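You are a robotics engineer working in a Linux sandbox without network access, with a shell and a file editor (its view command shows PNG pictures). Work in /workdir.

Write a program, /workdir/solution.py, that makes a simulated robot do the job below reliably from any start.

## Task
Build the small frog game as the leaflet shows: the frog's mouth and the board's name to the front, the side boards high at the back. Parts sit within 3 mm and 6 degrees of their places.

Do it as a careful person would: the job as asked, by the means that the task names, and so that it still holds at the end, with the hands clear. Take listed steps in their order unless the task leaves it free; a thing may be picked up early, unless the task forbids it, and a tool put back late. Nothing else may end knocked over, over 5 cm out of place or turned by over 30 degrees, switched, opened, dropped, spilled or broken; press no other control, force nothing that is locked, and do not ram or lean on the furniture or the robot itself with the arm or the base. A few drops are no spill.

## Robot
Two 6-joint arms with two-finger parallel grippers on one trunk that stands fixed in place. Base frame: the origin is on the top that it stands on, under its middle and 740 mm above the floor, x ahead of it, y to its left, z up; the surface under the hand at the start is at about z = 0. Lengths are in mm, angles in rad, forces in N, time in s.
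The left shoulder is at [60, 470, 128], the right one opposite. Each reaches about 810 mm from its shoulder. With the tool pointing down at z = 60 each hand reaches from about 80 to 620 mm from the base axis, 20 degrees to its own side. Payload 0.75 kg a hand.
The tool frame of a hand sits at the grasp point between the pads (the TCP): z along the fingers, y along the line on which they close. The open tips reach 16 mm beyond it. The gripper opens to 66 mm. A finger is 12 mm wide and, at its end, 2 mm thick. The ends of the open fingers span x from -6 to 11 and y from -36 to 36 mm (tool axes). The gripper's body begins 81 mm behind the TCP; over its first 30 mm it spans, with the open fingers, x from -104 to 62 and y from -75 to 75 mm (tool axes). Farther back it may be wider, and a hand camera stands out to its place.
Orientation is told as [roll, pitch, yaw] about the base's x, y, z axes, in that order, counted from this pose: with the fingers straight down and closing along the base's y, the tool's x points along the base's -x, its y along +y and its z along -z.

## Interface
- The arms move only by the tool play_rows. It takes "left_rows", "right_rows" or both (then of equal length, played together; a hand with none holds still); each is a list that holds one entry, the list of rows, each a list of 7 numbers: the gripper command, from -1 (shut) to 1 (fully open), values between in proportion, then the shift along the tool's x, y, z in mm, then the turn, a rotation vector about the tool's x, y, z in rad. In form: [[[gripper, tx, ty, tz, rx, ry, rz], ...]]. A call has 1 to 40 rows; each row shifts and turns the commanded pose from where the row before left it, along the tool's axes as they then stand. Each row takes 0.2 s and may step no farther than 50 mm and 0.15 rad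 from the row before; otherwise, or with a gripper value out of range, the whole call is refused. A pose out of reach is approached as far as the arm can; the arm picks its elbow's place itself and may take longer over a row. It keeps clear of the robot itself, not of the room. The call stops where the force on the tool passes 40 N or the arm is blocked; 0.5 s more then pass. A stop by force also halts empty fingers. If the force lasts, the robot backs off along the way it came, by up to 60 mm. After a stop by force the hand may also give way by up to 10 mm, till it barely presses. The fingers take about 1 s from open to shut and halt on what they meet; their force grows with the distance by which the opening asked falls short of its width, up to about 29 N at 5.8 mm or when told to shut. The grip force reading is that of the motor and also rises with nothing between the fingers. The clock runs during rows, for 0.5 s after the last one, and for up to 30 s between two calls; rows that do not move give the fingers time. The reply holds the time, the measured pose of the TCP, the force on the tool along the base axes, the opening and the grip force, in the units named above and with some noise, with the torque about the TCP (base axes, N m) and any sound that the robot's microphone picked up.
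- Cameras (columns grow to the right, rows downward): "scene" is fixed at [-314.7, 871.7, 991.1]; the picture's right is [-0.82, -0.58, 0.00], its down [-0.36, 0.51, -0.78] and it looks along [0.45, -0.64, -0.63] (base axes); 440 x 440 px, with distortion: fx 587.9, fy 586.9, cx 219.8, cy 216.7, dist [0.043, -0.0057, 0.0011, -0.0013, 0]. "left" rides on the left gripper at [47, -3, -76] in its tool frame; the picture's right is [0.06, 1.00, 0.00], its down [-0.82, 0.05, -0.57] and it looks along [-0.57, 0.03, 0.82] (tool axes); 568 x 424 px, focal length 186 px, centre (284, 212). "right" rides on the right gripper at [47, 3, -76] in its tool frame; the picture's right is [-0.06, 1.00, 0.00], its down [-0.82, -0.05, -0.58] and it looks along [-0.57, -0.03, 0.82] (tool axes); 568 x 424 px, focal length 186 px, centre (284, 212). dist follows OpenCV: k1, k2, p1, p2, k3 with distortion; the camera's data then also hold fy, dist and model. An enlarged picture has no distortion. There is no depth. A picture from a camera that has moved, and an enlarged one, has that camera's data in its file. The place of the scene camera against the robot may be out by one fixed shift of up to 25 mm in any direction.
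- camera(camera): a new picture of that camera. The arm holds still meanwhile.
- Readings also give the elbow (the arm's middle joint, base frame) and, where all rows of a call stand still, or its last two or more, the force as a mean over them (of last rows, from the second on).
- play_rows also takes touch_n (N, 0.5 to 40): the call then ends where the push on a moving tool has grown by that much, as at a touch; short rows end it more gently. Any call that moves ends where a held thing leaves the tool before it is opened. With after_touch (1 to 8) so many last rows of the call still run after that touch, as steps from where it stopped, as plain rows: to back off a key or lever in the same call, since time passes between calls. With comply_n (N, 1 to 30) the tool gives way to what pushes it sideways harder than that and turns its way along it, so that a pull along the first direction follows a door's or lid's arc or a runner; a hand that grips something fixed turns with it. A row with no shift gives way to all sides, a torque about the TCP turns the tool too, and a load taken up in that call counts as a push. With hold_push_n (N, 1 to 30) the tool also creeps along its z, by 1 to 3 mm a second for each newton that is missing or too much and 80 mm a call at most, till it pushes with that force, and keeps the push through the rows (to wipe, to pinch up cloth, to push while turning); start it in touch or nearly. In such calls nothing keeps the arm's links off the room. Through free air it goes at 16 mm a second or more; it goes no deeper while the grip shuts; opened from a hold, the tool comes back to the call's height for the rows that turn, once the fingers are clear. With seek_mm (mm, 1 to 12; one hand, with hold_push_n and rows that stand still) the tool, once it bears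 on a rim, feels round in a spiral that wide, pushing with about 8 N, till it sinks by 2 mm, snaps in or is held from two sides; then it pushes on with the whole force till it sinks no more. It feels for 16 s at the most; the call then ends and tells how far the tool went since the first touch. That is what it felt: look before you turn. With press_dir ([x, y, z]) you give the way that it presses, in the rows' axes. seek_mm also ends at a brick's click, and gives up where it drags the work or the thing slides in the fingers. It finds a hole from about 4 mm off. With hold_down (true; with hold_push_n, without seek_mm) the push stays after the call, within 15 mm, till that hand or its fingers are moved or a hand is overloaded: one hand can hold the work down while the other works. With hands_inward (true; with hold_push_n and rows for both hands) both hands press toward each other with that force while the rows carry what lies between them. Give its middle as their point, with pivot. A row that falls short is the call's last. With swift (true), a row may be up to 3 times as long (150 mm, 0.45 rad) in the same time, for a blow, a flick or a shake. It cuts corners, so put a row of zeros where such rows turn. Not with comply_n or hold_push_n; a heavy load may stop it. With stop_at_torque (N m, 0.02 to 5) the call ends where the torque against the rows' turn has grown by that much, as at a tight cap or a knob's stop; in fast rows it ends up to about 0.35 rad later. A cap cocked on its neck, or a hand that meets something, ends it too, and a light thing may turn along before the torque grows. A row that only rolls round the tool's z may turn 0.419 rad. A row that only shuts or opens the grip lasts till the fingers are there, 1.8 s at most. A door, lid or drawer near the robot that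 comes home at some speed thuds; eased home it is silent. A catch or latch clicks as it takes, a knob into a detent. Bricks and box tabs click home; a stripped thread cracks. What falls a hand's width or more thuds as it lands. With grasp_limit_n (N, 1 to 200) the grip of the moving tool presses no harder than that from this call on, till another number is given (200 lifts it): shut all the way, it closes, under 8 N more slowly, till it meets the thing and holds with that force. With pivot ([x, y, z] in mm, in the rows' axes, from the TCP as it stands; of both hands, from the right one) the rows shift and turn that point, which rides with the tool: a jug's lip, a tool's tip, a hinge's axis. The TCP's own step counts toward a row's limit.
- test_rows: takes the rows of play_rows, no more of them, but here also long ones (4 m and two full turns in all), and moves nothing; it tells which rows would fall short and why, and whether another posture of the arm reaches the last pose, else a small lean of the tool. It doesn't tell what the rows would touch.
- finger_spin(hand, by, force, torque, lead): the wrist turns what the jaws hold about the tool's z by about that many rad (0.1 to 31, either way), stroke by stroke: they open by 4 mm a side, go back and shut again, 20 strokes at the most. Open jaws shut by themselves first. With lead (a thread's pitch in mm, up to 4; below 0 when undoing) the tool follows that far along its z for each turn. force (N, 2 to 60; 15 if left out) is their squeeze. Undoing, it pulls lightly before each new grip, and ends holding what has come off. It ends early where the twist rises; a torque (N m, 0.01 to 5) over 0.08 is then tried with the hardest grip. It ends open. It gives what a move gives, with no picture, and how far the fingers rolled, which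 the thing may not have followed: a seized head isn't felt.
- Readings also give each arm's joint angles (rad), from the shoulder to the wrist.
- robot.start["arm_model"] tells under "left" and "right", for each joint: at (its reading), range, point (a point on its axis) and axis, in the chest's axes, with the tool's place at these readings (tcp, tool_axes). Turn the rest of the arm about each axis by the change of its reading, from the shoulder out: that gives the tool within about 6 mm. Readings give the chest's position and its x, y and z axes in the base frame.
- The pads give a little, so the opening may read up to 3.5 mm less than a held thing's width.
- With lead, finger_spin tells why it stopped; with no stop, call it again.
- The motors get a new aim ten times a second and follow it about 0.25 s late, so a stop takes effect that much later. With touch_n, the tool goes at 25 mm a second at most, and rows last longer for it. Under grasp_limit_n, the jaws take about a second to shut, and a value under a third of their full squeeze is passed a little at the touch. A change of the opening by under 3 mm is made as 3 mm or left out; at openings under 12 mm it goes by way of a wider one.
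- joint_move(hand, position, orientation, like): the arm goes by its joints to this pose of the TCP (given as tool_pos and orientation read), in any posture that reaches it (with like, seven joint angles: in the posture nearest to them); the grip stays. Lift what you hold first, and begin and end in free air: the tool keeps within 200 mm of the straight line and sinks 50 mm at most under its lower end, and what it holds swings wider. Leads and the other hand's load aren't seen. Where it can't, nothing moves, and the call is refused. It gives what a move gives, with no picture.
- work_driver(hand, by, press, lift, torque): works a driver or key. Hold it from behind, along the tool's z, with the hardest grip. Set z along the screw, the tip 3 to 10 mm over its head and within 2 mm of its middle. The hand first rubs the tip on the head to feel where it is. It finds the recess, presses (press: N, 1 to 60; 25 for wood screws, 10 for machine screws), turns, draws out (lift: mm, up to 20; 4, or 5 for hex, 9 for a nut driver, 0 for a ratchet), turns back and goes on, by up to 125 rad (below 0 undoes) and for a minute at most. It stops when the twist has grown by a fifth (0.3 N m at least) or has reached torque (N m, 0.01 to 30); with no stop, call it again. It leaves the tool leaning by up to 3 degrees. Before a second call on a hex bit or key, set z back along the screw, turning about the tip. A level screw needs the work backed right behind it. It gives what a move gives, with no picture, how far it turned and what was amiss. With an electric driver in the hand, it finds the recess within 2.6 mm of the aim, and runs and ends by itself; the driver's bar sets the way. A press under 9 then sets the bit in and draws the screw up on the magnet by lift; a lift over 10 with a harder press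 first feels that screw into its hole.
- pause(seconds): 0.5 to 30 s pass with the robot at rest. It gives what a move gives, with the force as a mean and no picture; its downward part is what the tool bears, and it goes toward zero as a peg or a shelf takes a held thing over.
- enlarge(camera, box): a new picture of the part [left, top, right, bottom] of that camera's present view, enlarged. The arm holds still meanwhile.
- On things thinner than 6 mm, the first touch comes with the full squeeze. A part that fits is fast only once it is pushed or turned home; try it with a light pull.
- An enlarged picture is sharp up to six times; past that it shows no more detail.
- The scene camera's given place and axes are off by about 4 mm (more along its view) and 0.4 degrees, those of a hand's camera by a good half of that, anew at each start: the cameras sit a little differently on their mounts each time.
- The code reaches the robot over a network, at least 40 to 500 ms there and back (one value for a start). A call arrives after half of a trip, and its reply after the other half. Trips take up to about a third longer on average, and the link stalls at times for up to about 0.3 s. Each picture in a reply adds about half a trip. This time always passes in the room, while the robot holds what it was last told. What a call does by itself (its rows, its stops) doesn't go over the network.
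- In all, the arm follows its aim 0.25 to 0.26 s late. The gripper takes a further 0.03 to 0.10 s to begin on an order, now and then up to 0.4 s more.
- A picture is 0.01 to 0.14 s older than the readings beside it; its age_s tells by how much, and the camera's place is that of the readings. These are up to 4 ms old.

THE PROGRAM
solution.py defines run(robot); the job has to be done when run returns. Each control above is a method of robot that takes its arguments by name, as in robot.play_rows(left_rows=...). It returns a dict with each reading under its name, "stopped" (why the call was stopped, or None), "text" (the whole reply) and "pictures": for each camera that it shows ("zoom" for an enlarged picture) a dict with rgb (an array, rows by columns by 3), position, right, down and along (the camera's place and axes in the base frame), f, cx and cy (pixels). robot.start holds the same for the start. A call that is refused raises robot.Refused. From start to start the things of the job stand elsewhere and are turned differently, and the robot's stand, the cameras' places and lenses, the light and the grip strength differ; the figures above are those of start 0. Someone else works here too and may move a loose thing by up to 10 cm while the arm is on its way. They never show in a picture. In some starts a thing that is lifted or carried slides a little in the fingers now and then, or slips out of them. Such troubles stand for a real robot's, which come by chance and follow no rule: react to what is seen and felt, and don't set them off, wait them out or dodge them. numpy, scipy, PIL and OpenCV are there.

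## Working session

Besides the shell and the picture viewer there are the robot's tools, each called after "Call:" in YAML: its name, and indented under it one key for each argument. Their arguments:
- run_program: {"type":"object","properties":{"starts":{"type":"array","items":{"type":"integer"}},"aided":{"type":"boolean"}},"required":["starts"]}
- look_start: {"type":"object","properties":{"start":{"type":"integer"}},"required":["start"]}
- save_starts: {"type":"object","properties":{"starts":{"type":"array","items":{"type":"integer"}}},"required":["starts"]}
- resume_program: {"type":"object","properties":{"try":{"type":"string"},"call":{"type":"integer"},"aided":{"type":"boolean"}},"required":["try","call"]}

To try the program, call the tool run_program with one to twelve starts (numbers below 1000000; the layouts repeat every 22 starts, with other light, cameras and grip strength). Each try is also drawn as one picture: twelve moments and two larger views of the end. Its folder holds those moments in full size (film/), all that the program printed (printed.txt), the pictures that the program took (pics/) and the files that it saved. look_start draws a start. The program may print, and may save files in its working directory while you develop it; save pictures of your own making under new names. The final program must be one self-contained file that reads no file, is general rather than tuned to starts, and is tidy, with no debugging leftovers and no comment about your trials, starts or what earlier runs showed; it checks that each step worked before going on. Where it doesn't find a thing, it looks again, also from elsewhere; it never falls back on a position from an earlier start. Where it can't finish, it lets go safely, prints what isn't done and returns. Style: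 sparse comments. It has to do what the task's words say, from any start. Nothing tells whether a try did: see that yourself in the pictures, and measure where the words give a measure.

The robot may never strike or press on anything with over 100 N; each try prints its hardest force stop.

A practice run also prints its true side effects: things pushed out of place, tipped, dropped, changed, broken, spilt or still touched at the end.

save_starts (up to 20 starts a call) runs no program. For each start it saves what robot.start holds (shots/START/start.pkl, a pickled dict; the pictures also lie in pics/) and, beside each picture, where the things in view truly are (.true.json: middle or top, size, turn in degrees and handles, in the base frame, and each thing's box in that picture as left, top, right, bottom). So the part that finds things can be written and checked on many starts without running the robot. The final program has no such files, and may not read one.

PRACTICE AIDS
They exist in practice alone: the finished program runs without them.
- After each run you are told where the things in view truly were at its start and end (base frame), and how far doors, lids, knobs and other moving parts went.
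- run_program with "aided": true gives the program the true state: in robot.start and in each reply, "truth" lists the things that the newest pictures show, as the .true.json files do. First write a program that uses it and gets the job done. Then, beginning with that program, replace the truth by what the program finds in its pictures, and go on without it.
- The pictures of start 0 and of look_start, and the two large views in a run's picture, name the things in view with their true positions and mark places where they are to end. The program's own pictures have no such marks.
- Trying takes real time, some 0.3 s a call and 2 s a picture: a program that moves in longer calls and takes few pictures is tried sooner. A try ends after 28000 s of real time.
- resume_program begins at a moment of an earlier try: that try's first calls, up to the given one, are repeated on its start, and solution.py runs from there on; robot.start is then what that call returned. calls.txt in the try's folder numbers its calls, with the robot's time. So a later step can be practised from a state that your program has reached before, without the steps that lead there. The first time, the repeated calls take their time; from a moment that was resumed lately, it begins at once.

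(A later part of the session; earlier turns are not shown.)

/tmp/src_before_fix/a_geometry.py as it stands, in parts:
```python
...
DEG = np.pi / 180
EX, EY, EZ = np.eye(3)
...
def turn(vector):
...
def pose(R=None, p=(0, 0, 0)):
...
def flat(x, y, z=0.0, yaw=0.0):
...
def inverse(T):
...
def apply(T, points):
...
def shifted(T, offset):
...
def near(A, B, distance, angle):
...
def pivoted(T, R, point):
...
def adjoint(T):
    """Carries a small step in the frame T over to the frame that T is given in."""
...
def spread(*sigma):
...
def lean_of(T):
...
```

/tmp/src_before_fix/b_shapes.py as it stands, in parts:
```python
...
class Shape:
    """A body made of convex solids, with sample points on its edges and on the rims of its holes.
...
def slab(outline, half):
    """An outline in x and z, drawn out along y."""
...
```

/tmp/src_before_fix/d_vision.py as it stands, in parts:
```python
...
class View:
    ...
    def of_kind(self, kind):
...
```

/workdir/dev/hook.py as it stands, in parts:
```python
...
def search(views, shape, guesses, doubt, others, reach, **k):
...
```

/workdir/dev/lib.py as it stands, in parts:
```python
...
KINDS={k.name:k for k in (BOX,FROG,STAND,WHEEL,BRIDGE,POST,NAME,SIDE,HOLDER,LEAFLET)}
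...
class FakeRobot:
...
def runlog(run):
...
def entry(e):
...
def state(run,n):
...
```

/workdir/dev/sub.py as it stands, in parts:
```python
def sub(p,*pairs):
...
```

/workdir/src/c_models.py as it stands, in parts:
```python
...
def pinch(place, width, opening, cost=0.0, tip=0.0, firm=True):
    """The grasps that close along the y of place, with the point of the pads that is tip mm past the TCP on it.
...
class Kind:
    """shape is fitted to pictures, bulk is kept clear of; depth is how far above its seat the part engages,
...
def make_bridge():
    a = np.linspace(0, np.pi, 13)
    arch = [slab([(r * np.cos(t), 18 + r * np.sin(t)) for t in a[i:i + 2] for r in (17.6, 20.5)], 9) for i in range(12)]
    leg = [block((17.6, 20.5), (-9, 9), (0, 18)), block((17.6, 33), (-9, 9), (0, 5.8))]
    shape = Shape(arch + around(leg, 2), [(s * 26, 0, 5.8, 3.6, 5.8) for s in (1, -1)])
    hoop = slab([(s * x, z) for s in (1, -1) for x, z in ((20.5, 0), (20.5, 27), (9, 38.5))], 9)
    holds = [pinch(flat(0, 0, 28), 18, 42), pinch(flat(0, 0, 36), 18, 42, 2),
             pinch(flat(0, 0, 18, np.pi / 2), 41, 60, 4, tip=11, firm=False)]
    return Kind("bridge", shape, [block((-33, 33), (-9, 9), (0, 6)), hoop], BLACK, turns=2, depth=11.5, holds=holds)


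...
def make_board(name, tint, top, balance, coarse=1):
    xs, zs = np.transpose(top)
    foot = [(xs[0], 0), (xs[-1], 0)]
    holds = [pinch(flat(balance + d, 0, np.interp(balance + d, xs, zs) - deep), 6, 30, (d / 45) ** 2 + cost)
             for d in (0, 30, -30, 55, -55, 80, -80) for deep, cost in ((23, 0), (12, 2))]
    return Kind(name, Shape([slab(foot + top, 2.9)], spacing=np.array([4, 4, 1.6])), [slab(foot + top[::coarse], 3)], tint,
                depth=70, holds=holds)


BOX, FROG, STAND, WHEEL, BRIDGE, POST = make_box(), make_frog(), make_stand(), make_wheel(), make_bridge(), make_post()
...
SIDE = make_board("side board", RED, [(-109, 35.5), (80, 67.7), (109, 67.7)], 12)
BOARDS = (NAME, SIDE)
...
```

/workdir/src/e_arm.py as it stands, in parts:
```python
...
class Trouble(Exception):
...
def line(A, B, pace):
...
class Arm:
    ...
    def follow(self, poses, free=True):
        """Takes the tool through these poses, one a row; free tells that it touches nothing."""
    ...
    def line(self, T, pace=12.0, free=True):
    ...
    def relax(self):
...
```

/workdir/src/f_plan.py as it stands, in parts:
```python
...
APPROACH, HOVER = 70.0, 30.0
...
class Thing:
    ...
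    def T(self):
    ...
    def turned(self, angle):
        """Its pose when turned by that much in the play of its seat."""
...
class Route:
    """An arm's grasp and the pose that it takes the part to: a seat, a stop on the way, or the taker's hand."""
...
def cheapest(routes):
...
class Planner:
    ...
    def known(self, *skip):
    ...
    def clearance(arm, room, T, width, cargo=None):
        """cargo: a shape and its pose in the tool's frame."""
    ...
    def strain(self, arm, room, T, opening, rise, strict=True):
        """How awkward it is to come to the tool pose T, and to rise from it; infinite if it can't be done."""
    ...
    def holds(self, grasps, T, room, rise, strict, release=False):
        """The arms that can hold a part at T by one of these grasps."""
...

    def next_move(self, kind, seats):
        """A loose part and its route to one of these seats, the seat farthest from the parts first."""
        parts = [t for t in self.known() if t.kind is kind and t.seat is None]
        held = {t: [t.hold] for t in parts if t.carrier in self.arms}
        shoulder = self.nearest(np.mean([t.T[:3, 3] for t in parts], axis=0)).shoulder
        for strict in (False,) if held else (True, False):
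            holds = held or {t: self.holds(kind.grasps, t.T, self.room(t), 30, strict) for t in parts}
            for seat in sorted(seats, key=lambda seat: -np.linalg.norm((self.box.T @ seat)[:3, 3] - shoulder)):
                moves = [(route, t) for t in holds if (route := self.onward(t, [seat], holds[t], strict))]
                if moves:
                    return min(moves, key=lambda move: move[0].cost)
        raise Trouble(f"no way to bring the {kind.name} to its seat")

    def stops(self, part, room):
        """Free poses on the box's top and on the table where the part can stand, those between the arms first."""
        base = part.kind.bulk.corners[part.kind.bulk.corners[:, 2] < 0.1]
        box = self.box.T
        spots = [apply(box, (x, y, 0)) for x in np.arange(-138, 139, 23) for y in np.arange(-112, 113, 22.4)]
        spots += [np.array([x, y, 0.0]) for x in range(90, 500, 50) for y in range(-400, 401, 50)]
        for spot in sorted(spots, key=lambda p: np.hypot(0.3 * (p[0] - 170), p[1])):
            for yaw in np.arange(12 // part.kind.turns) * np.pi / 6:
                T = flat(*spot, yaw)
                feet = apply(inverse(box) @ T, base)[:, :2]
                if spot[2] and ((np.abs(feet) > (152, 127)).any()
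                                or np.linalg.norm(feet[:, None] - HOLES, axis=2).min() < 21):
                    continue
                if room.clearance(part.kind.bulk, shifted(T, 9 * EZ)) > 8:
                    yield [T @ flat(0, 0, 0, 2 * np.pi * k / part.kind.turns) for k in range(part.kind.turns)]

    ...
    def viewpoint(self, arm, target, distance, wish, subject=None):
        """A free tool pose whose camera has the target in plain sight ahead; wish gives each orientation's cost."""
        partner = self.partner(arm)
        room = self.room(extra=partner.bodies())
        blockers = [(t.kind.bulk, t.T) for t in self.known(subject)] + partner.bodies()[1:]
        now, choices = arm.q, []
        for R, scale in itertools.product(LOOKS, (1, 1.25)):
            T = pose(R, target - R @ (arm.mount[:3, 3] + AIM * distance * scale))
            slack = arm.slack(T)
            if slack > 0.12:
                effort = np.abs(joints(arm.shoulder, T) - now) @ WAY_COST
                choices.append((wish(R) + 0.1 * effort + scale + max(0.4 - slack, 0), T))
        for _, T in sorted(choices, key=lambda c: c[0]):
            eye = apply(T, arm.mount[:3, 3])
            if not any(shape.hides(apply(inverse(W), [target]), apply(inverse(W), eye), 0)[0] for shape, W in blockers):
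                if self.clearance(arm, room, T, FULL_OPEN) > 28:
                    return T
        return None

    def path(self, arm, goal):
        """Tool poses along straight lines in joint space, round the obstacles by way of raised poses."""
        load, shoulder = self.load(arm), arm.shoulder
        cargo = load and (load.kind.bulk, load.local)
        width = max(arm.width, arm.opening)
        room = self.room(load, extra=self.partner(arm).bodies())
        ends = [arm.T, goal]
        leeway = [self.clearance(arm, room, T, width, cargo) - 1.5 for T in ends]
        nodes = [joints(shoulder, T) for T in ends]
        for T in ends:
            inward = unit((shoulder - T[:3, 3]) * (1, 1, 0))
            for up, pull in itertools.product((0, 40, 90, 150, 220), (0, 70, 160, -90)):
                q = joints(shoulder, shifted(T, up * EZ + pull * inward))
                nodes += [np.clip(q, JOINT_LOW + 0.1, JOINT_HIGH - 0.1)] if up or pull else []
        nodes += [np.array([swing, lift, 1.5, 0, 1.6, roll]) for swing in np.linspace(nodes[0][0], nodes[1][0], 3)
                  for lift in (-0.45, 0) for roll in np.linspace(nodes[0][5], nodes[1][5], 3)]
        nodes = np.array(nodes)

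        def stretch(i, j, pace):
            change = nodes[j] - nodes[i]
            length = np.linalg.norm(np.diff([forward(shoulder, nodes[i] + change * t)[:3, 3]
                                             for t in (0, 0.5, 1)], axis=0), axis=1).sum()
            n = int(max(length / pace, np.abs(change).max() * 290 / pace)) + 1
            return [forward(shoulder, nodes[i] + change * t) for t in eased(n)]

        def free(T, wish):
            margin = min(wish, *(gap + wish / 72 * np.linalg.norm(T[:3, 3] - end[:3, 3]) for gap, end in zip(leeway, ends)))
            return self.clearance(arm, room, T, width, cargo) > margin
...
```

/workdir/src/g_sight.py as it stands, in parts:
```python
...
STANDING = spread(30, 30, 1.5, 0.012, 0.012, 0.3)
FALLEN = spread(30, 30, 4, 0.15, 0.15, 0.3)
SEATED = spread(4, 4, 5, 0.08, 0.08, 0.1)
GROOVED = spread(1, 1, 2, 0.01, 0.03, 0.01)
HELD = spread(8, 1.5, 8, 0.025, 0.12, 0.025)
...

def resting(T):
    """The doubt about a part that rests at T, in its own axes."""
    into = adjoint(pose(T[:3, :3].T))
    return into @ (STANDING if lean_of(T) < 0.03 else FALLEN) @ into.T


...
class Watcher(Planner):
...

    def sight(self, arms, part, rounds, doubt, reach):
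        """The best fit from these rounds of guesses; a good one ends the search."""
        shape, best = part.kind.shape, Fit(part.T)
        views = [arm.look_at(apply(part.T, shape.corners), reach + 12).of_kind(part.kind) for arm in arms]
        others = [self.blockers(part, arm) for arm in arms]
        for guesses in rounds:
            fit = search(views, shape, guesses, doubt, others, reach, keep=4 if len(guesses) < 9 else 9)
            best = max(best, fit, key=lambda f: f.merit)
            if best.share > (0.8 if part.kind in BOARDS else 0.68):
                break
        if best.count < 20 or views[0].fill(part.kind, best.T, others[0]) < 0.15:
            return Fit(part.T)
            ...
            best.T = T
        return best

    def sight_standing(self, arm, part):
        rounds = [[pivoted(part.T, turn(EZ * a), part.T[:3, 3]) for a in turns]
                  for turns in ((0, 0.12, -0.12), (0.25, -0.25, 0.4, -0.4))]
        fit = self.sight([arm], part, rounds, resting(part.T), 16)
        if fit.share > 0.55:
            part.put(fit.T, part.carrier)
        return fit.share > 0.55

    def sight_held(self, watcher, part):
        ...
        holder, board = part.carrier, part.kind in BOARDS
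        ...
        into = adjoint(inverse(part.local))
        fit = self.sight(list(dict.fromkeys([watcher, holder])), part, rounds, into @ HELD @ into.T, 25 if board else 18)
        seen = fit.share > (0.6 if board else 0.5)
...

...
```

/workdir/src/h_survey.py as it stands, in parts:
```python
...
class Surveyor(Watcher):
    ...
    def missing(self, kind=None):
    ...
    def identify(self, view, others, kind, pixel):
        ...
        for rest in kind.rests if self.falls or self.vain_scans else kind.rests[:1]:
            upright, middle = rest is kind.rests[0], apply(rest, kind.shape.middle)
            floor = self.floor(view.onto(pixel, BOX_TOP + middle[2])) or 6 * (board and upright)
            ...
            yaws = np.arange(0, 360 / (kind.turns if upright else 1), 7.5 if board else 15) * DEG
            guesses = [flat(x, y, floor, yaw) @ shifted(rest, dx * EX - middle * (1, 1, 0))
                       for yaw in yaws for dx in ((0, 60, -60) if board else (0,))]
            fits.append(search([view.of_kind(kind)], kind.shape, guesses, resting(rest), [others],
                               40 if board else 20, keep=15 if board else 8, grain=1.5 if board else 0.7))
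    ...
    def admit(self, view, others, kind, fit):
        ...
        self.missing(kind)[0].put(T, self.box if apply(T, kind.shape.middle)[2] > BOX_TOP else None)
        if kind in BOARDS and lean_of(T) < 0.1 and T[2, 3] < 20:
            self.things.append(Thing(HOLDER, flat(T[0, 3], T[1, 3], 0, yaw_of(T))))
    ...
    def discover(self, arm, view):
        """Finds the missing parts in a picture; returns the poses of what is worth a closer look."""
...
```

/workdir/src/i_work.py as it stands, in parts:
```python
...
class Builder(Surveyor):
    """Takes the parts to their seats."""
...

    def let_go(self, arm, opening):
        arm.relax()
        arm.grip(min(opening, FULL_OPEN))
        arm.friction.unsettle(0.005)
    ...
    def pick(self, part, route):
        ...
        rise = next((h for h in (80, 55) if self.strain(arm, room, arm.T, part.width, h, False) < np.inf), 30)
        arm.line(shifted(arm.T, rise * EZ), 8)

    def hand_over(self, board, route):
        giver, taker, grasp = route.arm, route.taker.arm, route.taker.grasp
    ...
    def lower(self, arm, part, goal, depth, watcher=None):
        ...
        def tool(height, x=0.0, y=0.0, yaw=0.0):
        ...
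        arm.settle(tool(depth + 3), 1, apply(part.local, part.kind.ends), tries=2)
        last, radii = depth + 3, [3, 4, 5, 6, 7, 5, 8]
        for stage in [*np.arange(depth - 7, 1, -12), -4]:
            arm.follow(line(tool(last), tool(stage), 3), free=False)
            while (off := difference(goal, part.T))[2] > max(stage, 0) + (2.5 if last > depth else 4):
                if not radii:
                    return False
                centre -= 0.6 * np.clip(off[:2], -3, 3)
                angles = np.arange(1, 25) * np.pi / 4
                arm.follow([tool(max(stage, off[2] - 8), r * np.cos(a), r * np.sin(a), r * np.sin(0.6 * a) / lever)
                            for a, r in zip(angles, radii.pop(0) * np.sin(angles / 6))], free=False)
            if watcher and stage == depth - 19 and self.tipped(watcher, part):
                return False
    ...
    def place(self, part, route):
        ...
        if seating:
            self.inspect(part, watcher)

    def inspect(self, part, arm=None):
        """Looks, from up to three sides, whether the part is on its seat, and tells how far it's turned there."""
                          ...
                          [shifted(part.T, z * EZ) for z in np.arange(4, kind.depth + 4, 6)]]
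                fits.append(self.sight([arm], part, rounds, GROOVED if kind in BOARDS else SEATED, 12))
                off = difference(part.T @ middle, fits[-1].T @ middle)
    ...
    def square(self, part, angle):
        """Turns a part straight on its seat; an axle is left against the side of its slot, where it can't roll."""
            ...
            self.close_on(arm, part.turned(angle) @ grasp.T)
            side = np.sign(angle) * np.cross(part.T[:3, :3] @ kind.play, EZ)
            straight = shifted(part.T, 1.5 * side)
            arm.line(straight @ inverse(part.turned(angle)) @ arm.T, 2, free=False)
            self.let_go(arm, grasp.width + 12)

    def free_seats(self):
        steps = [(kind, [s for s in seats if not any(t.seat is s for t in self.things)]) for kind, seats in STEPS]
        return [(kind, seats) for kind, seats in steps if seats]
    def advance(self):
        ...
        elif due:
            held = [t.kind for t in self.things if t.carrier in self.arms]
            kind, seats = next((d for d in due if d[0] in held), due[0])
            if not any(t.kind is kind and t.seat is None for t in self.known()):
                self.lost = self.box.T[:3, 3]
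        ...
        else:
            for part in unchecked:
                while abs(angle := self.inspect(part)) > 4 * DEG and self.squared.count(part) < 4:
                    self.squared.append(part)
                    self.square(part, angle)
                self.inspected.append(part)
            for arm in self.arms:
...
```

```bash
cd /workdir && grep -l "slipped" runs/*/printed.txt; for f in $(grep -l "slipped" runs/*/printed.txt); do d=$(dirname $f); echo == $d; grep -B8 -A9 "STOP.*\(left\|slip\|leave\|gone\|hand\)" $d/log.txt | sed -E 's/ +/ /g' | cut -c1-200 | head -40; done
```

```text
runs/022_start14/printed.txt
runs/022_start6/printed.txt
runs/024_start2/printed.txt
runs/024_start7/printed.txt
== runs/022_start14
[910] grip right 66.0 -> 65.8
[910] PLAN name board left from [204.1 71. 70.2] to [203.2 69.1 70. ] tilt 15 cost 6.4 t 1802
[911] travel left [206.6 105.1 215.3] off [ 4.3 -1. 1.9] [-0.1 0.1 -0.4]
[912] #276 sight_box box share 0.93 n 311 moved [-0.3 -0.6 -0.1] [ 0.1 -0.1 0. ] | vs truth [ 3.8 -3.5 -0.1] [ 0.1 -0.1 0.5]
[913] #277 sight_standing name board share 1.00 n 126 moved [ 5.4 0.2 -0.1] [0.5 0. 0. ] | vs truth [-1.3 -3.3 0.1] [ 0.2 -0.1 -179.3]
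[915] settle 0.9/2.0
[918] settle 0.5/1.5
[919] grip left 0 -> 5.2
[921] STOP stopped in row 25 (left hand): the held thing left the tool; the commanded pose is now the measured one [202.5, 46.3, 255.6] [282.0, -480.6, 274.5] 0.0 65.8
[921] TROUBLE stopped in row 25 (left hand): the held thing left the tool; the commanded pose is now the measured one t 1825
[923] grip left 66.0 -> 65.5
[925] grip right 66.0 -> 65.8
[925] SCAN [272.2 69.6 188. ] ['name board']
[926] travel left [271.1 114.9 303. ] off [-0.1 -1.9 3.9] [1. 0.3 0.1]
[927] #278 tile left [250.6 96.1 380.3] [('green name board', [177.0, 25.0, 68.0], -179.0, 89), ('brass paddle wheel', [410.0, 60.0, 103.0], -81.0, 9)]
[928] travel left [187.4 66.3 241.9] off [ 2.6 -1.4 0.3] [ 0.2 0.3 -0.1]
[929] #279 tile left [146.5 44.3 312.5] [('green name board', [177.0, 25.0, 68.0], -179.0, 89), ('brass paddle wheel', [410.0, 60.0, 103.0], -81.0, 9)]
[930] travel left [330.3 175.5 303.1] off [-1.6 0. -0.6] [-0.4 0.2 -0.1]
== runs/022_start6
[227] #76 inspect post share 0.93 n 189 moved [-0.2 0.6 0.1] [-0. -0.1 0.1] | vs truth [ 1.3 -4.4 0.1] [-0. -0.1 -0.9]
[227] PLAN post right from [ 393.4 -242.5 0.1] to [435.2 -82.2 70. ] tilt 15 cost 0.7 t 457
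[228] travel left [289.8 469.8 270. ] off [-4.6 2.5 -7.7] [-0.1 -1. -0.5]
[229] travel right [ 411.3 -231.3 111. ] off [0. 3.5 6.6] [ 0. 0.9 -0. ]
[230] #77 sight_standing post share 0.90 n 136 moved [ 0.7 0.2 -0.4] [ 0.3 -0.2 0.4] | vs truth [-3.9 -2.2 -0.3] [ 0.1 0.1 -0.8]
[232] settle 0.8/2.0
[234] settle 0.9/1.5
[235] grip right 0 -> 25.0
[236] STOP stopped in row 8 (right hand): the held thing left the tool; the commanded pose is now the measured one [286.9, 472.5, 276.2] [396.1, -233.9, 101.9] 38.0 0.0
[236] TROUBLE stopped in row 8 (right hand): the held thing left the tool; the commanded pose is now the measured one t 472
[238] grip left 50.0 -> 50.1
[240] grip right 66.0 -> 66.0
[240] SCAN [ 396.3 -241.3 58.7] ['post']
[241] travel right [ 431.6 -238. 241.5] off [-2. 2. -1.6] [-0. -0.7 -0.1]
[242] #78 tile right [ 385.6 -251.4 316.6] [('brass paddle wheel', [281.0, -68.0, 103.0], -163.0, 9)]
[242] ADMIT post share 0.81 n 135 fill 0.95 [ 392.7 -242.7 1.1] | vs truth [-4.4 -2.7 1.1] [ 0.2 0.1 -0.5]
[242] PLAN post right from [ 445. -220.5 1. ] to [435.2 -82.2 70. ] tilt 15 cost 0.7 t 478
[243] travel right [ 465. -226.4 111.9] off [-0.5 -2.7 -2. ] [-0.2 -0.2 -0.1]
== runs/024_start2
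[76] #28 inspect frog share 0.86 n 349 moved [-0.1 0.4 -0.4] [0.3 0.1 0.3] | vs truth [ 1.5 0.3 -0.4] [ 0.3 0.1 -0.1]
[76] inspected frog turned 0.0 [([356.0, 50.0, 100.0], -90.0, 0)]
[76] PLAN mill stand right from [ 338. -425. -0.5] to [283.9 48.8 70. ] tilt 15 cost 2.9 t 196
[77] travel right [ 308.3 -407.3 102.5] off [ 3.5 -1. -7.4] [ 1.4 -0.2 0.6]
[78] #29 sight_standing mill stand share 0.88 n 364 moved [-1.5 0.6 -0. ] [ 0.4 0. -0.2] | vs truth [ 2.3 -1.7 -0.5] [0.3 0.2 0.8]
[80] settle 1.8/2.0
[82] settle 1.0/1.5
[83] grip right 0 -> 5.8
[84] STOP stopped in row 11 (right hand): the held thing left the tool; the commanded pose is now the measured one [290.7, 479.2, 274.2] [304.5, -423.3, 115.4] 66.1 0.0
[84] TROUBLE stopped in row 11 (right hand): the held thing left the tool; the commanded pose is now the measured one t 210
[86] grip left 66.0 -> 66.1
[88] grip right 66.0 -> 66.1
[88] SCAN [ 342.6 -421.8 81.2] ['mill stand']
[89] travel right [ 332.1 -364.1 233.2] off [-0.7 -3.8 1.3] [0.9 0. 0.3]
[90] #30 tile right [ 340. -388.5 317.1] []
[90] lead mill stand share 0.51 n 345 fill 0.79 [ 342.4 -417.4 -0.4] | vs truth [ 6. -2.3 -0.4] [ 0.2 -0.2 0.8]
[91] travel right [ 360. -422.1 144.1] off [ 1.1 -2.8 1.4] [-0.2 0.2 0.1]
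[92] #31 tile right [ 370.1 -482.4 207.2] []
--
[339] TROUBLE that grasp is too near the robot t 688
[341] grip left 66.0 -> 66.1
[343] grip right 63.7 -> 63.7
[343] PLAN paddle wheel right from [ 174.5 -363.7 -0.6] to [284. 48.8 87.3] tilt 28 cost 19.2 t 692
[344] travel right [ 167.7 -333.9 84.4] off [ 14.1 -13.1 11.1] [ 6.5 -15.6 -4. ]
[345] #117 sight_standing paddle wheel share 0.86 n 260 moved [-0.6 -1.2 0.7] [-0.6 -0.1 -0. ] | vs truth [-3.8 -3. 0.1] [ 0.1 -0.2 -0.1]
[346] TROUBLE that grasp is too near the robot t 703
[348] grip left 66.0 -> 66.1
[349] STOP stopped in row 4 (right hand): the force on the tool passed its limit at 48 N (the readings are from after the stop); the commanded pose is now the measured one [290.4, 479.8, 278.2] [146.0
[349] PLAN paddle wheel right from [ 175.8 -363.9 0.1] to [284. 48.8 87.3] tilt 15 cost 20.0 t 706
[350] travel right [ 172. -349. 90.4] off [-0.7 -1.1 -0.2] [ 0.2 1.1 -0.2]
[351] #118 sight_standing paddle wheel share 0.84 n 240 moved [ 0.7 0.3 -0.7] [ 0. -0.5 0. ] | vs truth [-3. -2.6 -0.7] [ 0.1 -0.7 -0. ]
[352] TROUBLE that grasp is too near the robot t 716
[354] grip left 66.0 -> 66.1
[356] grip right 63.7 -> 63.7
[356] PLAN paddle wheel right from [ 175.3 -363.3 -0.7] to [284. 48.8 87.3] tilt 14 cost 20.9 t 720
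[357] travel right [ 170.4 -344.4 88.5] off [0.5 0.3 2.1] [-0.2 0.6 -0.1]
[358] #119 sight_standing paddle wheel share 0.89 n 170 moved [0.2 0.1 0. ] [ 0.2 0.1 -0.1] | vs truth [-2.8 -2.5 -0.6] [ 0.3 -0.6 -0.1]
== runs/024_start7
[366] #115 inspect post share 0.91 n 133 moved [-1.4 -0.2 0.3] [-0.3 1.2 0.7] | vs truth [-0.1 4.5 0.3] [-0.3 1.2 0.5]
[366] inspected post turned 0.7 [([478.0, -113.0, 105.0], -87.0, 0)]
[366] PLAN post right from [ 362.7 -234.4 0.3] to [ 237.6 -123.5 70. ] tilt 0 cost 0.0 t 879
[367] travel right [ 365.1 -233. 114.3] off [ 1.8 1.5 -5.4] [-0.2 -0.9 0. ]
[368] #116 sight_standing post share 0.92 n 172 moved [-4.1 0. -0.1] [ 0.1 -0.1 -0.4] | vs truth [-3.1 2.4 0.2] [0. 0.1 0.1]
[370] settle 1.7/2.0
[371] settle 0.6/1.5
[372] grip right 0 -> 25.2
[374] STOP stopped in row 9 (right hand): the held thing left the tool; the commanded pose is now the measured one [291.7, 469.4, 274.8] [267.5, -129.9, 189.0] 38.2 0.0
[374] TROUBLE stopped in row 9 (right hand): the held thing left the tool; the commanded pose is now the measured one t 901
[376] grip left 50.2 -> 50.2
[378] grip right 66.0 -> 66.0
[378] SCAN [ 268.1 -132.4 145. ] ['post']
[379] travel right [ 270.8 -175.3 303. ] off [-5. 1.6 -4.6] [-1.9 0.3 -0.2]
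[380] #117 tile right [ 253.1 -162.1 389.2] [('brass paddle wheel', [289.0, 21.0, 103.0], 93.0, 9)]
[380] ADMIT post share 0.73 n 130 fill 0.97 [ 293.8 -156.9 0.2] | vs truth [-4.1 0.9 0.2] [-0.1 0.1 0.4]
[380] PLAN post right from [ 293.8 -156.9 0.2] to [ 237.6 -123.5 70. ] tilt 15 cost 1.9 t 910
[381] travel right [ 298. -176.7 111.2] off [ 2.4 -1.2 2.6] [ 0.6 -0.1 0.2]
```

```bash
cd /workdir && grep -h "STOP" runs/*/log.txt | sed -E 's/ +/ /g' | cut -c1-220 | tail -30; grep -h "sight_held" runs/024*/log.txt | sed -E 's/ +/ /g; s/\[ /[/g' | awk '{print}' | python -c "
import sys,re
for l in sys.stdin:
    m=re.search(r'moved \[(.*?)\] \[(.*?)\]',l)
    a=[float(x) for x in m[1].split()]; b=[float(x) for x in m[2].split()]
    sh=float(re.search(r'share (\S+)',l)[1])
    if sh>.55 and (max(map(abs,a))>6 or max(map(abs,b))>6): print(l[:150].strip())
"
```

```text
[177] STOP stopped in row 2 (right hand): it sank and bears again, or is held from two sides; the commanded pose is now the measured one
[185] STOP stopped in row 2 (right hand): it sank and bears again, or is held from two sides; the commanded pose is now the measured one
[193] STOP stopped in row 2 (right hand): it sank and bears again, or is held from two sides; the commanded pose is now the measured one
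[48] STOP stopped in row 6 (right hand): the held thing left the tool; the commanded pose is now the measured one
[67] STOP stopped in row 9 (right hand): the force on the tool passed its limit at 40 N (the readings are from after the stop); the commanded pose is now the measured one [535.5, 484.6, 240.1] [440.0, -541.5, 275.3] 65.9
[921] STOP stopped in row 25 (left hand): the held thing left the tool; the commanded pose is now the measured one [202.5, 46.3, 255.6] [282.0, -480.6, 274.5] 0.0 65.8
[236] STOP stopped in row 8 (right hand): the held thing left the tool; the commanded pose is now the measured one [286.9, 472.5, 276.2] [396.1, -233.9, 101.9] 38.0 0.0
[84] STOP stopped in row 11 (right hand): the held thing left the tool; the commanded pose is now the measured one [290.7, 479.2, 274.2] [304.5, -423.3, 115.4] 66.1 0.0
[349] STOP stopped in row 4 (right hand): the force on the tool passed its limit at 48 N (the readings are from after the stop); the commanded pose is now the measured one [290.4, 479.8, 278.2] [146.0, -329.7, 70.5] 66.1
[374] STOP stopped in row 9 (right hand): the held thing left the tool; the commanded pose is now the measured one [291.7, 469.4, 274.8] [267.5, -129.9, 189.0] 38.2 0.0
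[323] #114 sight_held post share 0.84 n 148 moved [-6.3 -1.1 -8.9] [0.1 11.2 0.4] | vs truth [-9.5 1.5 2.6] [0.4 10.6 0.8]
[284] #107 sight_held bridge share 1.00 n 79 moved [-14.8 -1. -3.4] [-2.5 20.6 0.9] | vs truth [-6.6 -1.3 10.5] [-3. 19.5 1.1]
[338] #119 sight_held bridge share 0.90 n 80 moved [-0.9 -0.7 -9.2] [0.1 5.7 -0.1] | vs truth [-1.4 -0.7 3.6] [-0.3 4.6 -0.2]
[508] #166 sight_held name board share 0.87 n 247 moved [6.8 1.3 -2.2] [0.7 0.6 0.7] | vs truth [0.9 -0.1 -0.3] [0.1 1.2 0.9]
[519] #170 sight_held name board share 0.79 n 292 moved [0.9 1.8 10.5] [0.6 -0.5 -0.5] | vs truth [2. -1.2 0.3] [0.6 -0.4 0.2]
[462] #155 sight_held name board share 0.77 n 347 moved [-0.1 -0.1 10.8] [-0.2 -0.1 -0.1] | vs truth [3.5 5.8 -0.6] [-0.5 0.3 -0.3]
[468] #157 sight_held name board share 0.72 n 328 moved [-1.3 1.6 9.9] [0.2 0.2 0.1] | vs truth [3.7 6.2 -0.4] [0.4 0. 0.1]
[195] #66 sight_held bridge share 0.87 n 78 moved [0.4 -1.2 -11.8] [0.6 1.5 -0.1] | vs truth [-0.6 -0.2 0.5] [0.8 1.8 0.4]
[354] #108 sight_held name board share 0.94 n 290 moved [7.2 2.5 0.4] [0.5 -3.1 -0.1] | vs truth [-0. -1.8 2.9] [-0.6 -1.2 0.8]
[457] #132 sight_held side board share 0.90 n 172 moved [5.6 -1.9 -9. ] [0.2 -13.5 -0.3] | vs truth [5.1 1.3 25.1] [-0.3 -13.9 0.1]
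[141] #54 sight_held paddle wheel share 0.76 n 185 moved [-18.8 0.6 -4.2] [-0.2 37.4 -0.1] | vs truth [-9.9 4.9 20.9] [-0.6 37.3 -0.7]
[98] #41 sight_held frog share 0.87 n 237 moved [0.8 -1.1 -1.4] [-6.3 -0.2 -0. ] | vs truth [-0.9 -9.4 3. ] [-6.7 -0.8 0.5]
[179] #62 sight_held bridge share 0.96 n 86 moved [20.2 -0.7 -5.9] [0.1 -37. -0. ] | vs truth [12.8 4.9 19.1] [0.2 -36.4 0.6]
[209] #69 sight_held bridge share 0.78 n 76 moved [0.5 0. 3.2] [0.7 -8.1 0.2] | vs truth [-0.4 -5.8 3.7] [0.5 -8.1 -0.1]
[212] #71 sight_held bridge share 0.88 n 86 moved [-1. 0.2 -4.5] [-0.2 8.2 0.2] | vs truth [-3.1 -4.3 4.5] [-0.1 8.3 -0.1]
[215] #73 sight_held bridge share 0.70 n 79 moved [0.6 0. 2.8] [0.4 -9.1 0.2] | vs truth [0.1 -4.2 2.8] [0.4 -8.9 0.6]
[221] #75 sight_held bridge share 0.85 n 82 moved [-1.4 0. -0.6] [-0.3 13.5 -0.5] | vs truth [-4.4 -5.3 7.8] [-0.6 13.4 0.4]
[420] #129 sight_held name board share 0.78 n 366 moved [3.3 -0.2 12.3] [-0.5 -0.8 -0.1] | vs truth [-2.2 -6.9 6.6] [-2.2 1.7 -0.2]
[433] #132 sight_held name board share 0.80 n 352 moved [7.4 -2.3 2.7] [-0.3 -6.5 -0.4] | vs truth [6.7 -3.3 13.6] [-0.2 -6.5 0.4]
[433] #133 sight_held name board share 0.80 n 351 moved [7.4 -2.1 12.7] [-0.3 -6.5 -0.4] | vs truth [6.7 -3.3 13.6] [-0.2 -6.5 0.3]
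```

```bash
cd /workdir && python - <<'E'
import sys; sys.path.insert(0,'dev')
from sub import sub
sub('src/c_models.py',
('''pinch(flat(0, 0, 18, np.pi / 2), 41, 60, 4, tip=11, firm=False)]''','''pinch(flat(0, 0, 18, np.pi / 2), 41, 56, 4, tip=11, firm=False)]
    holds += [pinch(flat(x, 0, 23), 18, 32, 4, tip=9, firm=False) for x in (18, -18)]'''),
('''    return Kind(name, Shape([slab(foot + top, 2.9)], spacing=np.array([4, 4, 1.6])), [slab(foot + top[::coarse], 3)], tint,
                depth=70, holds=holds)
''','''    kind = Kind(name, Shape([slab(foot + top, 2.9)], spacing=np.array([4, 4, 1.6])), [slab(foot + top[::coarse], 3)], tint,
                depth=70, holds=holds)
    kind.rests += [pose(turn(EX * lean)) for lean in (0.16, -0.16)]
    return kind
'''))
sub('src/f_plan.py',
('''    def next_move(self, kind, seats):
        """A loose part and its route to one of these seats, the seat farthest from the parts first."""
        parts = [t for t in self.known() if t.kind is kind and t.seat is None]
        held''','''    def best_move(self, parts, seats):
        """One of these parts and its route to one of these seats, the seat farthest from the parts first."""
        held'''),
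('''self.holds(kind.grasps, t.T, self.room(t), 30, strict) for t in parts}''','''self.holds(t.kind.grasps, t.T, self.room(t), 30, strict) for t in parts}'''),
('''        raise Trouble(f"no way to bring the {kind.name} to its seat")

    def stops(self, part, room):
''','''        return None

    def next_move(self, kind, seats):
        """The route and the part to move next: one of this kind, or else one that is in its way."""
        loose = [t for t in self.known() if t.kind.tint and t.seat is None]
        parts, others = [t for t in loose if t.kind is kind], [t for t in loose if t.kind not in (kind, *BOARDS)]
        for other in others:
            if other.carrier in self.arms and (route := self.aside(other, [other.hold])):
                return route, other
        if move := self.best_move(parts, seats):
            return move
        pairs = sorted(itertools.product(parts, others), key=lambda p: np.linalg.norm((p[0].T - p[1].T)[:3, 3]))
        for part, other in pairs[:4]:
            if len(self.holds(kind.grasps, part.T, self.room(part, other), 30, False)) > len(
                    self.holds(kind.grasps, part.T, self.room(part), 30, False)):
                if route := self.aside(other, self.holds(other.kind.grasps, other.T, self.room(other), 30, False)):
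                    return route, other
        raise Trouble(f"no way to bring the {kind.name} to its seat")

    def aside(self, part, holds):
        """A route to a roomy place on the table."""
        room = self.room(part)
        poses = [T for poses in itertools.islice(self.stops(part, room, 40), 100) for T in poses
                 if part.carrier in self.arms or not near(T, part.T, 100, np.pi)]
        return cheapest(Route(h.cost + self.strain(h.arm, room, T @ h.grasp.T, h.grasp.width + 12, HOVER, False),
                              h.arm, h.grasp, T) for h in holds[:4] for T in poses)

    def stops(self, part, room, gap=8):
'''),
('''                if room.clearance(part.kind.bulk, shifted(T, 9 * EZ)) > 8:''','''                if room.clearance(part.kind.bulk, shifted(T, 9 * EZ), gap + 1, table=False) > gap:'''),
)
sub('src/g_sight.py',
('''FALLEN = spread''','''LEANING = spread(30, 30, 1.5, 0.08, 0.012, 0.3)
FALLEN = spread'''),
('''def resting(T):
    """The doubt about a part that rests at T, in its own axes."""
    into = adjoint(pose(T[:3, :3].T))
''','''def resting(kind, T):
    """The doubt about a part that rests at T, in its own axes."""
    if kind in BOARDS and lean_of(T) < 0.3:
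        return LEANING
    into = adjoint(pose(T[:3, :3].T))
'''),
('''        fit = self.sight([arm], part, rounds, resting(part.T), 16)''','''        if part.kind in BOARDS:
            rounds[0] += [part.T @ pose(turn(EX * lean)) for lean in (0.09, -0.09, 0.18, -0.18)]
        fit = self.sight([arm], part, rounds, resting(part.kind, part.T), 16)'''))
sub('src/h_survey.py',
('''            upright, middle = rest is kind.rests[0], apply(rest, kind.shape.middle)''','''            upright, middle = lean_of(rest) < 0.3, apply(rest, kind.shape.middle)'''),
('''for dx in ((0, 60, -60) if board else (0,))]''','''for dx in ((0, 0.5, -0.5) if kind.shape.radius > 50 else (0,))]'''),
('''shifted(rest, dx * EX - middle * (1, 1, 0))''','''shifted(rest, dx * kind.shape.radius * EX - middle * (1, 1, 0))'''),
('''guesses, resting(rest), [others]''','''guesses, resting(kind, rest), [others]'''),
('''lean_of(T) < 0.1 and T[2, 3] < 20''','''lean_of(T) < 0.3 and T[2, 3] < 20'''))
sub('src/i_work.py',
('''        arm.line(shifted(arm.T, rise * EZ), 8)

    def hand_over''','''        arm.line(shifted(arm.T, rise * (part.T[:3, 2] if part.kind in BOARDS else EZ)), 8)

    def hand_over'''),
('''    def let_go(self, arm, opening):
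        arm.relax()
''','''    def let_go(self, arm, opening, relax=True):
        if relax:
            arm.relax()
'''),
('''        last, radii = depth + 3, [3, 4, 5, 6, 7, 5, 8]
''','''        last, rounds = depth + 3, [(3, 0), (4, 1.5), (5, 3), (6, 4), (7, 4), (5, 4.5), (8, 4.5)]
'''),
('''                if not radii:
''','''                if not rounds:
'''),
('''                angles = np.arange(1, 25) * np.pi / 4
                arm.follow([tool(max(stage, off[2] - 8), r * np.cos(a), r * np.sin(a), r * np.sin(0.6 * a) / lever)
                            for a, r in zip(angles, radii.pop(0) * np.sin(angles / 6))], free=False)
''','''                (radius, push), angles = rounds.pop(0), np.arange(1, 25) * np.pi / 4
                height = max(stage, off[2] - 8) - push
                arm.follow([tool(height, r * np.cos(a), r * np.sin(a), r * np.sin(0.6 * a) / lever)
                            for a, r in zip(angles, radius * np.sin(angles / 6))], free=False)
'''),
('''            self.inspect(part, watcher)

''','''            self.trim(part, 3, watcher)

    def trim(self, part, tries, arm=None):
        """Checks a seated part and turns it straight, till it is or that many tries have gone on it."""
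        while abs(angle := self.inspect(part, arm)) > 5 * DEG and self.squared.count(part) < tries:
            self.squared.append(part)
            arm = self.square(part, angle)

'''),
('''            side = np.sign(angle) * np.cross(part.T[:3, :3] @ kind.play, EZ)
            straight = shifted(part.T, 1.5 * side)
            arm.line(straight @ inverse(part.turned(angle)) @ arm.T, 2, free=False)
            self.let_go(arm, grasp.width + 12)
''','''            side = np.sign(angle) * np.cross(part.T[:3, :3] @ kind.play, EZ)
            rolls = np.linalg.norm(side) > 0.5
            straight = shifted(part.turned(2.5 * DEG * np.sign(angle) * rolls), 3 * side)
            arm.line(straight @ inverse(part.turned(angle)) @ arm.T, 2, free=False)
            self.let_go(arm, grasp.width + 12, relax=not rolls)
        return arm
'''),
('''            held = [t.kind for t in self.things if t.carrier in self.arms]
            kind, seats = next((d for d in due if d[0] in held), due[0])
''','''            kind, seats = due[0]
'''),
('''            for part in unchecked:
                while abs(angle := self.inspect(part)) > 4 * DEG and self.squared.count(part) < 4:
                    self.squared.append(part)
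                    self.square(part, angle)
''','''            for part in sorted(unchecked, key=lambda t: t.kind is WHEEL):
                self.trim(part, 6)
'''))
E
cat > /tmp/t_lean.py <<'E'
import sys; sys.path.insert(0,'/workdir/dev')
from lib import *
for s in sys.argv[1:]:
    L=runlog('024_start'+s)
    for i,e in enumerate(L):
        if e['tag']=='sight_standing' and KINDS[e['kind']] in BOARDS and len(e['guesses'])==3:
            vs,k,oth=entry(e); vs=[v.of_kind(k) for v in vs]; T0=e['guesses'][0]
            g=list(e['guesses'])+[T0@pose(turn(EX*l)) for l in (.09,-.09,.18,-.18)]
            f=search(vs,k.shape,g,LEANING,oth,16,keep=4)
            tt=[(t['tilt']) for t in e['truth'] if t['name'].endswith(k.name) and np.linalg.norm(t['centre'][:2]-f.T[:2,3])<30]
            print(s,i,k.name,'old %.2f new %.2f n %d lean %.1f (guess %.1f)'%(e['share'],f.share,f.count,np.arcsin(f.T[2,1])/DEG,np.arcsin(T0[2,1])/DEG),'top moved',apply(inverse(e['fit'])@f.T,(0,0,60 if k is SIDE else 100)),'truth tilt',tt)
E
(python dev/dry.py 1 15; python /tmp/t_lean.py 13 0) & python /tmp/t_lean.py 7 9 10 11 12; wait
```

```text
7 125 name board old 0.94 new 0.93 n 143 lean -1.2 (guess -0.4) top moved [  0.05   0.04 100.18] truth tilt [0]
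7 143 side board old 0.88 new 0.88 n 49 lean -0.1 (guess -0.3) top moved [ 0.01 -0.01 59.97] truth tilt [0]
7 154 side board old 0.96 new 0.95 n 102 lean -0.2 (guess -0.6) top moved [ 0.06 -0.03 59.88] truth tilt [0]
9 98 name board old 1.00 new 1.00 n 119 lean 0.1 (guess 0.7) top moved [ -0.05  -0.03 100.  ] truth tilt [0]
9 108 side board old 1.00 new 1.00 n 78 lean 0.2 (guess 0.4) top moved [-0.01  0.   60.02] truth tilt [0]
9 119 side board old 1.00 new 1.00 n 102 lean 2.0 (guess 0.6) top moved [ 0.71 -0.25 59.39] truth tilt [0]
10 162 name board old 0.68 new 1.00 n 115 lean -0.2 (guess 0.7) top moved [ 7.67 -0.27 99.55] truth tilt [0]
10 173 side board old 0.97 new 0.97 n 65 lean 0.7 (guess 0.6) top moved [-0.02 -0.01 59.95] truth tilt [0]
10 183 side board old 0.98 new 0.99 n 103 lean 4.0 (guess 0.5) top moved [ 0.25 -0.43 59.8 ] truth tilt [0]
11 148 name board old 0.99 new 1.00 n 111 lean -8.1 (guess 0.9) top moved [ -1.5    2.94 101.21] truth tilt [0]
11 160 side board old 0.99 new 1.00 n 67 lean 0.9 (guess 0.3) top moved [ 0.   -0.05 59.98] truth tilt [0]
11 171 side board old 1.00 new 1.00 n 94 lean 0.2 (guess -0.4) top moved [-0.11 -0.01 60.06] truth tilt [0]
12 105 name board old 1.00 new 1.00 n 181 lean 0.1 (guess 0.9) top moved [  0.06   0.02 100.1 ] truth tilt [0]
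12 114 side board old 1.00 new 1.00 n 77 lean 0.3 (guess 0.5) top moved [ 0.01  0.01 59.99] truth tilt [0]
12 126 side board old 0.96 new 0.96 n 104 lean 0.1 (guess 0.4) top moved [-0.01  0.01 60.05] truth tilt [0]
1 frR15(3) miR0(1) paR0(2) brL15(3) brR28*~(30) brR15(3) poR0~(10) poL0(0) poR40(7) poR15(1) poR0(0) naL28 w37/25(8) siL28[69]>H15[-20](17) w37/25(1) siL0 w41/2(1) 44s
15 frR0(2) miR0(1) paR0(1) brR15(5) brR15(4) poR0~(11) poL15(1) poR28(6) poR0(0) poR15(28) naL40 w35/18(10) siL15[69]>H28[-20](17) w41/3(2) siL0 w37/24(2) 41s
13 106 name board old 1.00 new 1.00 n 139 lean 0.2 (guess 0.7) top moved [  0.   0. 100.] truth tilt [0]
13 115 side board old 0.69 new 0.98 n 103 lean 5.0 (guess 1.2) top moved [ 0.12 -0.32 59.22] truth tilt [5]
13 126 side board old 0.45 new 0.98 n 110 lean 11.2 (guess 0.7) top moved [ 6.74 -7.27 58.25] truth tilt [11]
0 152 name board old 0.94 new 0.94 n 138 lean -0.1 (guess -0.3) top moved [ 0.12 -0.01 99.93] truth tilt [0]
```

```bash
cd /workdir && python - <<'E'
import sys; sys.path.insert(0,'dev')
from sub import sub
sub('src/g_sight.py',
('''def resting(kind, T):
    """The doubt about a part that rests at T, in its own axes."""
    if kind in BOARDS and lean_of(T) < 0.3:
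        return LEANING
''','''def resting(T):
    """The doubt about a part that rests at T, in its own axes."""
'''),
('''    def sight(self, arms, part, rounds, doubt, reach):
        """The best fit from these rounds of guesses; a good one ends the search."""''','''    def sight(self, arms, part, rounds, reach):
        """The best fit from these rounds of guesses, each with its doubt; a good one ends the search."""'''),
('''        for guesses in rounds:
''','''        for guesses, doubt in rounds:
'''),
('''        rounds = [[pivoted(part.T, turn(EZ * a), part.T[:3, 3]) for a in turns]
                  for turns in ((0, 0.12, -0.12), (0.25, -0.25, 0.4, -0.4))]
        if part.kind in BOARDS:
            rounds[0] += [part.T @ pose(turn(EX * lean)) for lean in (0.09, -0.09, 0.18, -0.18)]
        fit = self.sight([arm], part, rounds, resting(part.kind, part.T), 16)''','''        T, slotted = part.T, part.kind in BOARDS and lean_of(part.T) < 0.3
        rounds = [([pivoted(T, turn(EZ * a), T[:3, 3]) for a in turns], STANDING if slotted else resting(T))
                  for turns in ((0, 0.12, -0.12), (0.25, -0.25, 0.4, -0.4))]
        if slotted:
            rounds.insert(1, ([T @ pose(turn(EX * lean)) for lean in (0, 0.09, -0.09, 0.18, -0.18)], LEANING))
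        fit = self.sight([arm], part, rounds, 16)'''),
('''        fit = self.sight(list(dict.fromkeys([watcher, holder])), part, rounds, into @ HELD @ into.T, 25 if board else 18)''',
'''        rounds = [(guesses, into @ HELD @ into.T) for guesses in rounds]
        fit = self.sight(list(dict.fromkeys([watcher, holder])), part, rounds, 25 if board else 18)'''))
sub('src/h_survey.py',('resting(kind, rest)','resting(rest)'))
sub('src/i_work.py',
('''                fits.append(self.sight([arm], part, rounds, GROOVED if kind in BOARDS else SEATED, 12))''',
'''                fits.append(self.sight([arm], part, [(r, GROOVED if kind in BOARDS else SEATED) for r in rounds], 12))'''))
E
cat > /tmp/t_id.py <<'E'
import sys; sys.path.insert(0,'/workdir/dev')
from lib import *
# replay discover on logged tiles after a given state
run,call=sys.argv[1],int(sys.argv[2]); n=int(sys.argv[3])
L=runlog(run)
for i,e in enumerate(L):
    if e['tag']=='tile' and e['call']>=call and n>0:
        n-=1
        W=state(run,call); W.falls=True
        vs,_,oth=entry(e); W.blockers=lambda sub,arm,m=0: oth[0] if sub is None else []
        before=len(W.missing()); t0=time.time()
        leads=W.discover(W.arms[0],vs[0])
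        print(i,before,len(W.missing()),[(round(m,1),k.name,T[:3,3].round(),round(lean_of(T)/DEG)) for m,k,T in leads],[ (t.kind.name,t.T[:3,3].round(),round(lean_of(t.T)/DEG)) for t in W.known() if t.seat is None and t.kind in (SIDE,STAND)],'%.1fs'%(time.time()-t0))
E
python /tmp/t_id.py 024_start13 446 4 & python /tmp/t_id.py 024_start2 88 4; wait; python - <<'E'
import sys; sys.path.insert(0,'/workdir/dev')
from lib import *
W=Builder(FakeRobot(0)); print({k.name:len(k.grasps) for k in KINDS.values()})
E
grep -n "settle" runs/024_start13/log.txt | tail -12; dev/seg.sh 024_start13 349 400 150
```

```text
30 1 0 [] [('mill stand', array([ 338., -419.,    0.]), 0), ('side board', array([276., 318.,   7.]), 1), ('side board', array([288., 364.,   7.]), 0)] 0.9s
31 1 0 [] [('mill stand', array([ 338., -418.,   -0.]), 0), ('side board', array([276., 318.,   7.]), 1), ('side board', array([288., 364.,   7.]), 0)] 1.2s
32 1 0 [] [('mill stand', array([ 339., -419.,   -0.]), 0), ('side board', array([276., 318.,   7.]), 1), ('side board', array([288., 364.,   7.]), 0)] 1.1s
33 1 1 [(np.float32(4.7), 'mill stand', array([ 338., -417.,   -0.]), 0), (np.float32(4.7), 'mill stand', array([ 338., -417.,   -0.]), 0)] [('side board', array([276., 318.,   7.]), 1), ('side board', array([288., 364.,   7.]), 0)] 2.1s
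128 1 1 [(np.float32(3.6), 'side board', array([332., 238.,   6.]), 6), (np.float32(3.6), 'side board', array([363., 239.,   6.]), 12)] [] 5.6s
129 1 1 [(np.float32(3.2), 'side board', array([363., 243.,   7.]), 10), (np.float32(3.0), 'side board', array([350., 229.,   4.]), 8)] [] 5.8s
130 1 0 [] [('side board', array([346., 248.,   8.]), 9)] 3.0s
131 1 0 [] [('side board', array([346., 248.,   7.]), 10)] 3.1s
{'box': 0, 'frog': 14, 'mill stand': 84, 'paddle wheel': 42, 'bridge': 70, 'post': 112, 'name board': 176, 'side board': 170, 'board holder': 0, 'leaflet': 0}
313:[336]   settle 1.1/2.0
316:[341]   settle 0.7/1.0
328:[355]   settle 0.5/2.0
329:[358]   settle 4.4/1.5
336:[369]   settle 0.8/2.0
339:[374]   settle 0.8/1.0
357:[394]   settle 1.3/2.0
358:[397]   settle 1.2/1.5
364:[406]   settle 0.7/2.0
365:[407]   settle 0.4/1.5
375:[420]   settle 1.3/2.0
378:[425]   settle 0.9/1.0
[349] #105 inspect post share 0.90 n 134 moved [-0.4 -0.4 0.3] [0.1 -0.1 0.1] | vs truth [3.8 -1.1 0.3] [0.1 -0.1 0.]
[349] inspected post turned 0.1 [([232.0, -127.0, 105.0], -2.0, 0)]
[349] PLAN name board left from [367.4 347.9 7.] to [472.3 3. 70.] tilt 40 cost 9.2 t 718
[350] travel right [290. -470. 270.] off [-3.7 0.4 -4.8] [0.1 -0.8 0.1]
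[351] travel left [291. 358.4 141.8] off [-1.7 -0.6 -5.7] [-1.3 -0.1 -0.]
[352] #106 sight_standing name board share 1.00 n 139 moved [-1.9 0.7 0.1] [-0.4 -0.1 -0.] | vs truth [1.1 -3. 1.1] [0.3 -0.1 -0.1]
[355] settle 0.5/2.0
[358] settle 4.4/1.5
[359] grip left 0 -> 5.2
[362] travel left [473.5 37.8 247.7] off [-11.9 -6.4 15.4] [0.6 -3.3 -3.4]
[363] travel right [350.2 -75.2 292.4] off [9.4 1. 3.2] [-0.3 1.5 -0.6]
[364] #107 sight_box box share 0.99 n 141 moved [-0.2 0.4 1.1] [-0.2 -0. -0.1] | vs truth [3.5 -0.1 1.1] [-0.2 -0. -0.2]
[365] #108 sight_box box share 0.94 n 198 moved [-0.3 0.2 0.2] [0.1 0.3 0.] | vs truth [3.3 -0.2 0.2] [0.1 0.3 -0.1]
[367] #109 sight_held name board share 0.85 n 322 moved [0. 1.8 -0.8] [0.5 0.5 -0.1] | vs truth [1.8 -1.5 8.4] [-1.2 3.7 -0.1]
[369] settle 0.8/2.0
[370] #110 sight_box box share 0.94 n 191 moved [-0. 0.1 0.4] [0.1 0.3 0.1] | vs truth [3.5 -0.4 0.4] [0.1 0.3 -0.1]
[372] #111 sight_held name board share 0.87 n 321 moved [0.1 0.1 0.] [-0. -0. 0.1] | vs truth [5.4 -0.5 0.9] [-0.4 -0.1 0.3]
[374] settle 0.8/1.0
[375] lower 63 at [-0.9 1.4 63.3] [0.1 0.3 0.1] F [5. -3.7 1.3] w 5.2
[376] lower 51 at [-1. 1.4 51.3] [0.1 0.3 -0.1] F [4.6 -3.3 0.2] w 5.2
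[378] #112 sight_held name board share 0.94 n 331 moved [1.3 -0.9 -0.1] [0.4 -0.2 0.1] | vs truth [5.3 1.1 0.2] [0.5 0.1 -0.1]
[379] lower 39 at [-1. 0.4 38.6] [-0.1 0.2 0.] F [1.5 -2. 0.9] w 5.2
[380] lower 27 at [-0.8 0.7 27.8] [0.1 0.2 0.] F [-1.2 0.9 -1.1] w 5.2
[381] lower 15 at [-0.8 0.6 16.2] [0.1 0.2 0.3] F [1.8 -0.9 0.7] w 5.2
[382] lower 3 at [-1.1 0.6 5.7] [0.2 0.1 0.3] F [0.4 -1.4 0.4] w 5.2
[383] lower -4 at [-0.7 0.9 0.6] [0.3 -0.1 0.3] F [-0.3 -0.5 2.2] w 5.2
[385] grip left 18 -> 18.2
[387] #113 sight_box box share 0.99 n 86 moved [0.3 0.1 0.4] [-0.4 -0.1 -0.] | vs truth [3.8 -0.2 0.4] [-0.4 -0.1 -0.2]
[388] #114 inspect name board share 0.94 n 185 moved [0.4 -0.1 -0.] [0.9 0.4 0.5] | vs truth [5.3 0.5 -0.] [0.9 0.4 0.4]
[388] inspected name board turned 0.0 [([472.0, 8.0, 124.0], -92.0, 0)]
[388] PLAN side board left from [361.6 302. 5.3] to [320. 0. 200.] tilt 14 cost 16.8 handover t 784
[389] travel right [290. -470. 270.] off [-0.8 -4.3 -5.6] [1.6 -1.2 1.9]
[390] travel left [446.5 286. 115.6] off [-1.1 -0.4 -5.] [0.3 -0.4 0.7]
[391] #115 sight_standing side board share 0.69 n 72 moved [-2.6 -9.6 0.3] [0.4 -0.1 -1.7] | vs truth [1.5 -4.9 -0.6] [1.6 -0.7 -0.8]
[391] #116 sight_standing side board share 0.29 n 35 moved [-12.6 12.6 -0.2] [-0.3 -0.6 -27.9] 
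[394] settle 1.3/2.0
[397] settle 1.2/1.5
[398] grip left 0 -> 4.9
[400] travel left [320. 68.2 241.5] off [-1.2 0.5 -1.2] [-0.1 -0.1 -0.5]
```

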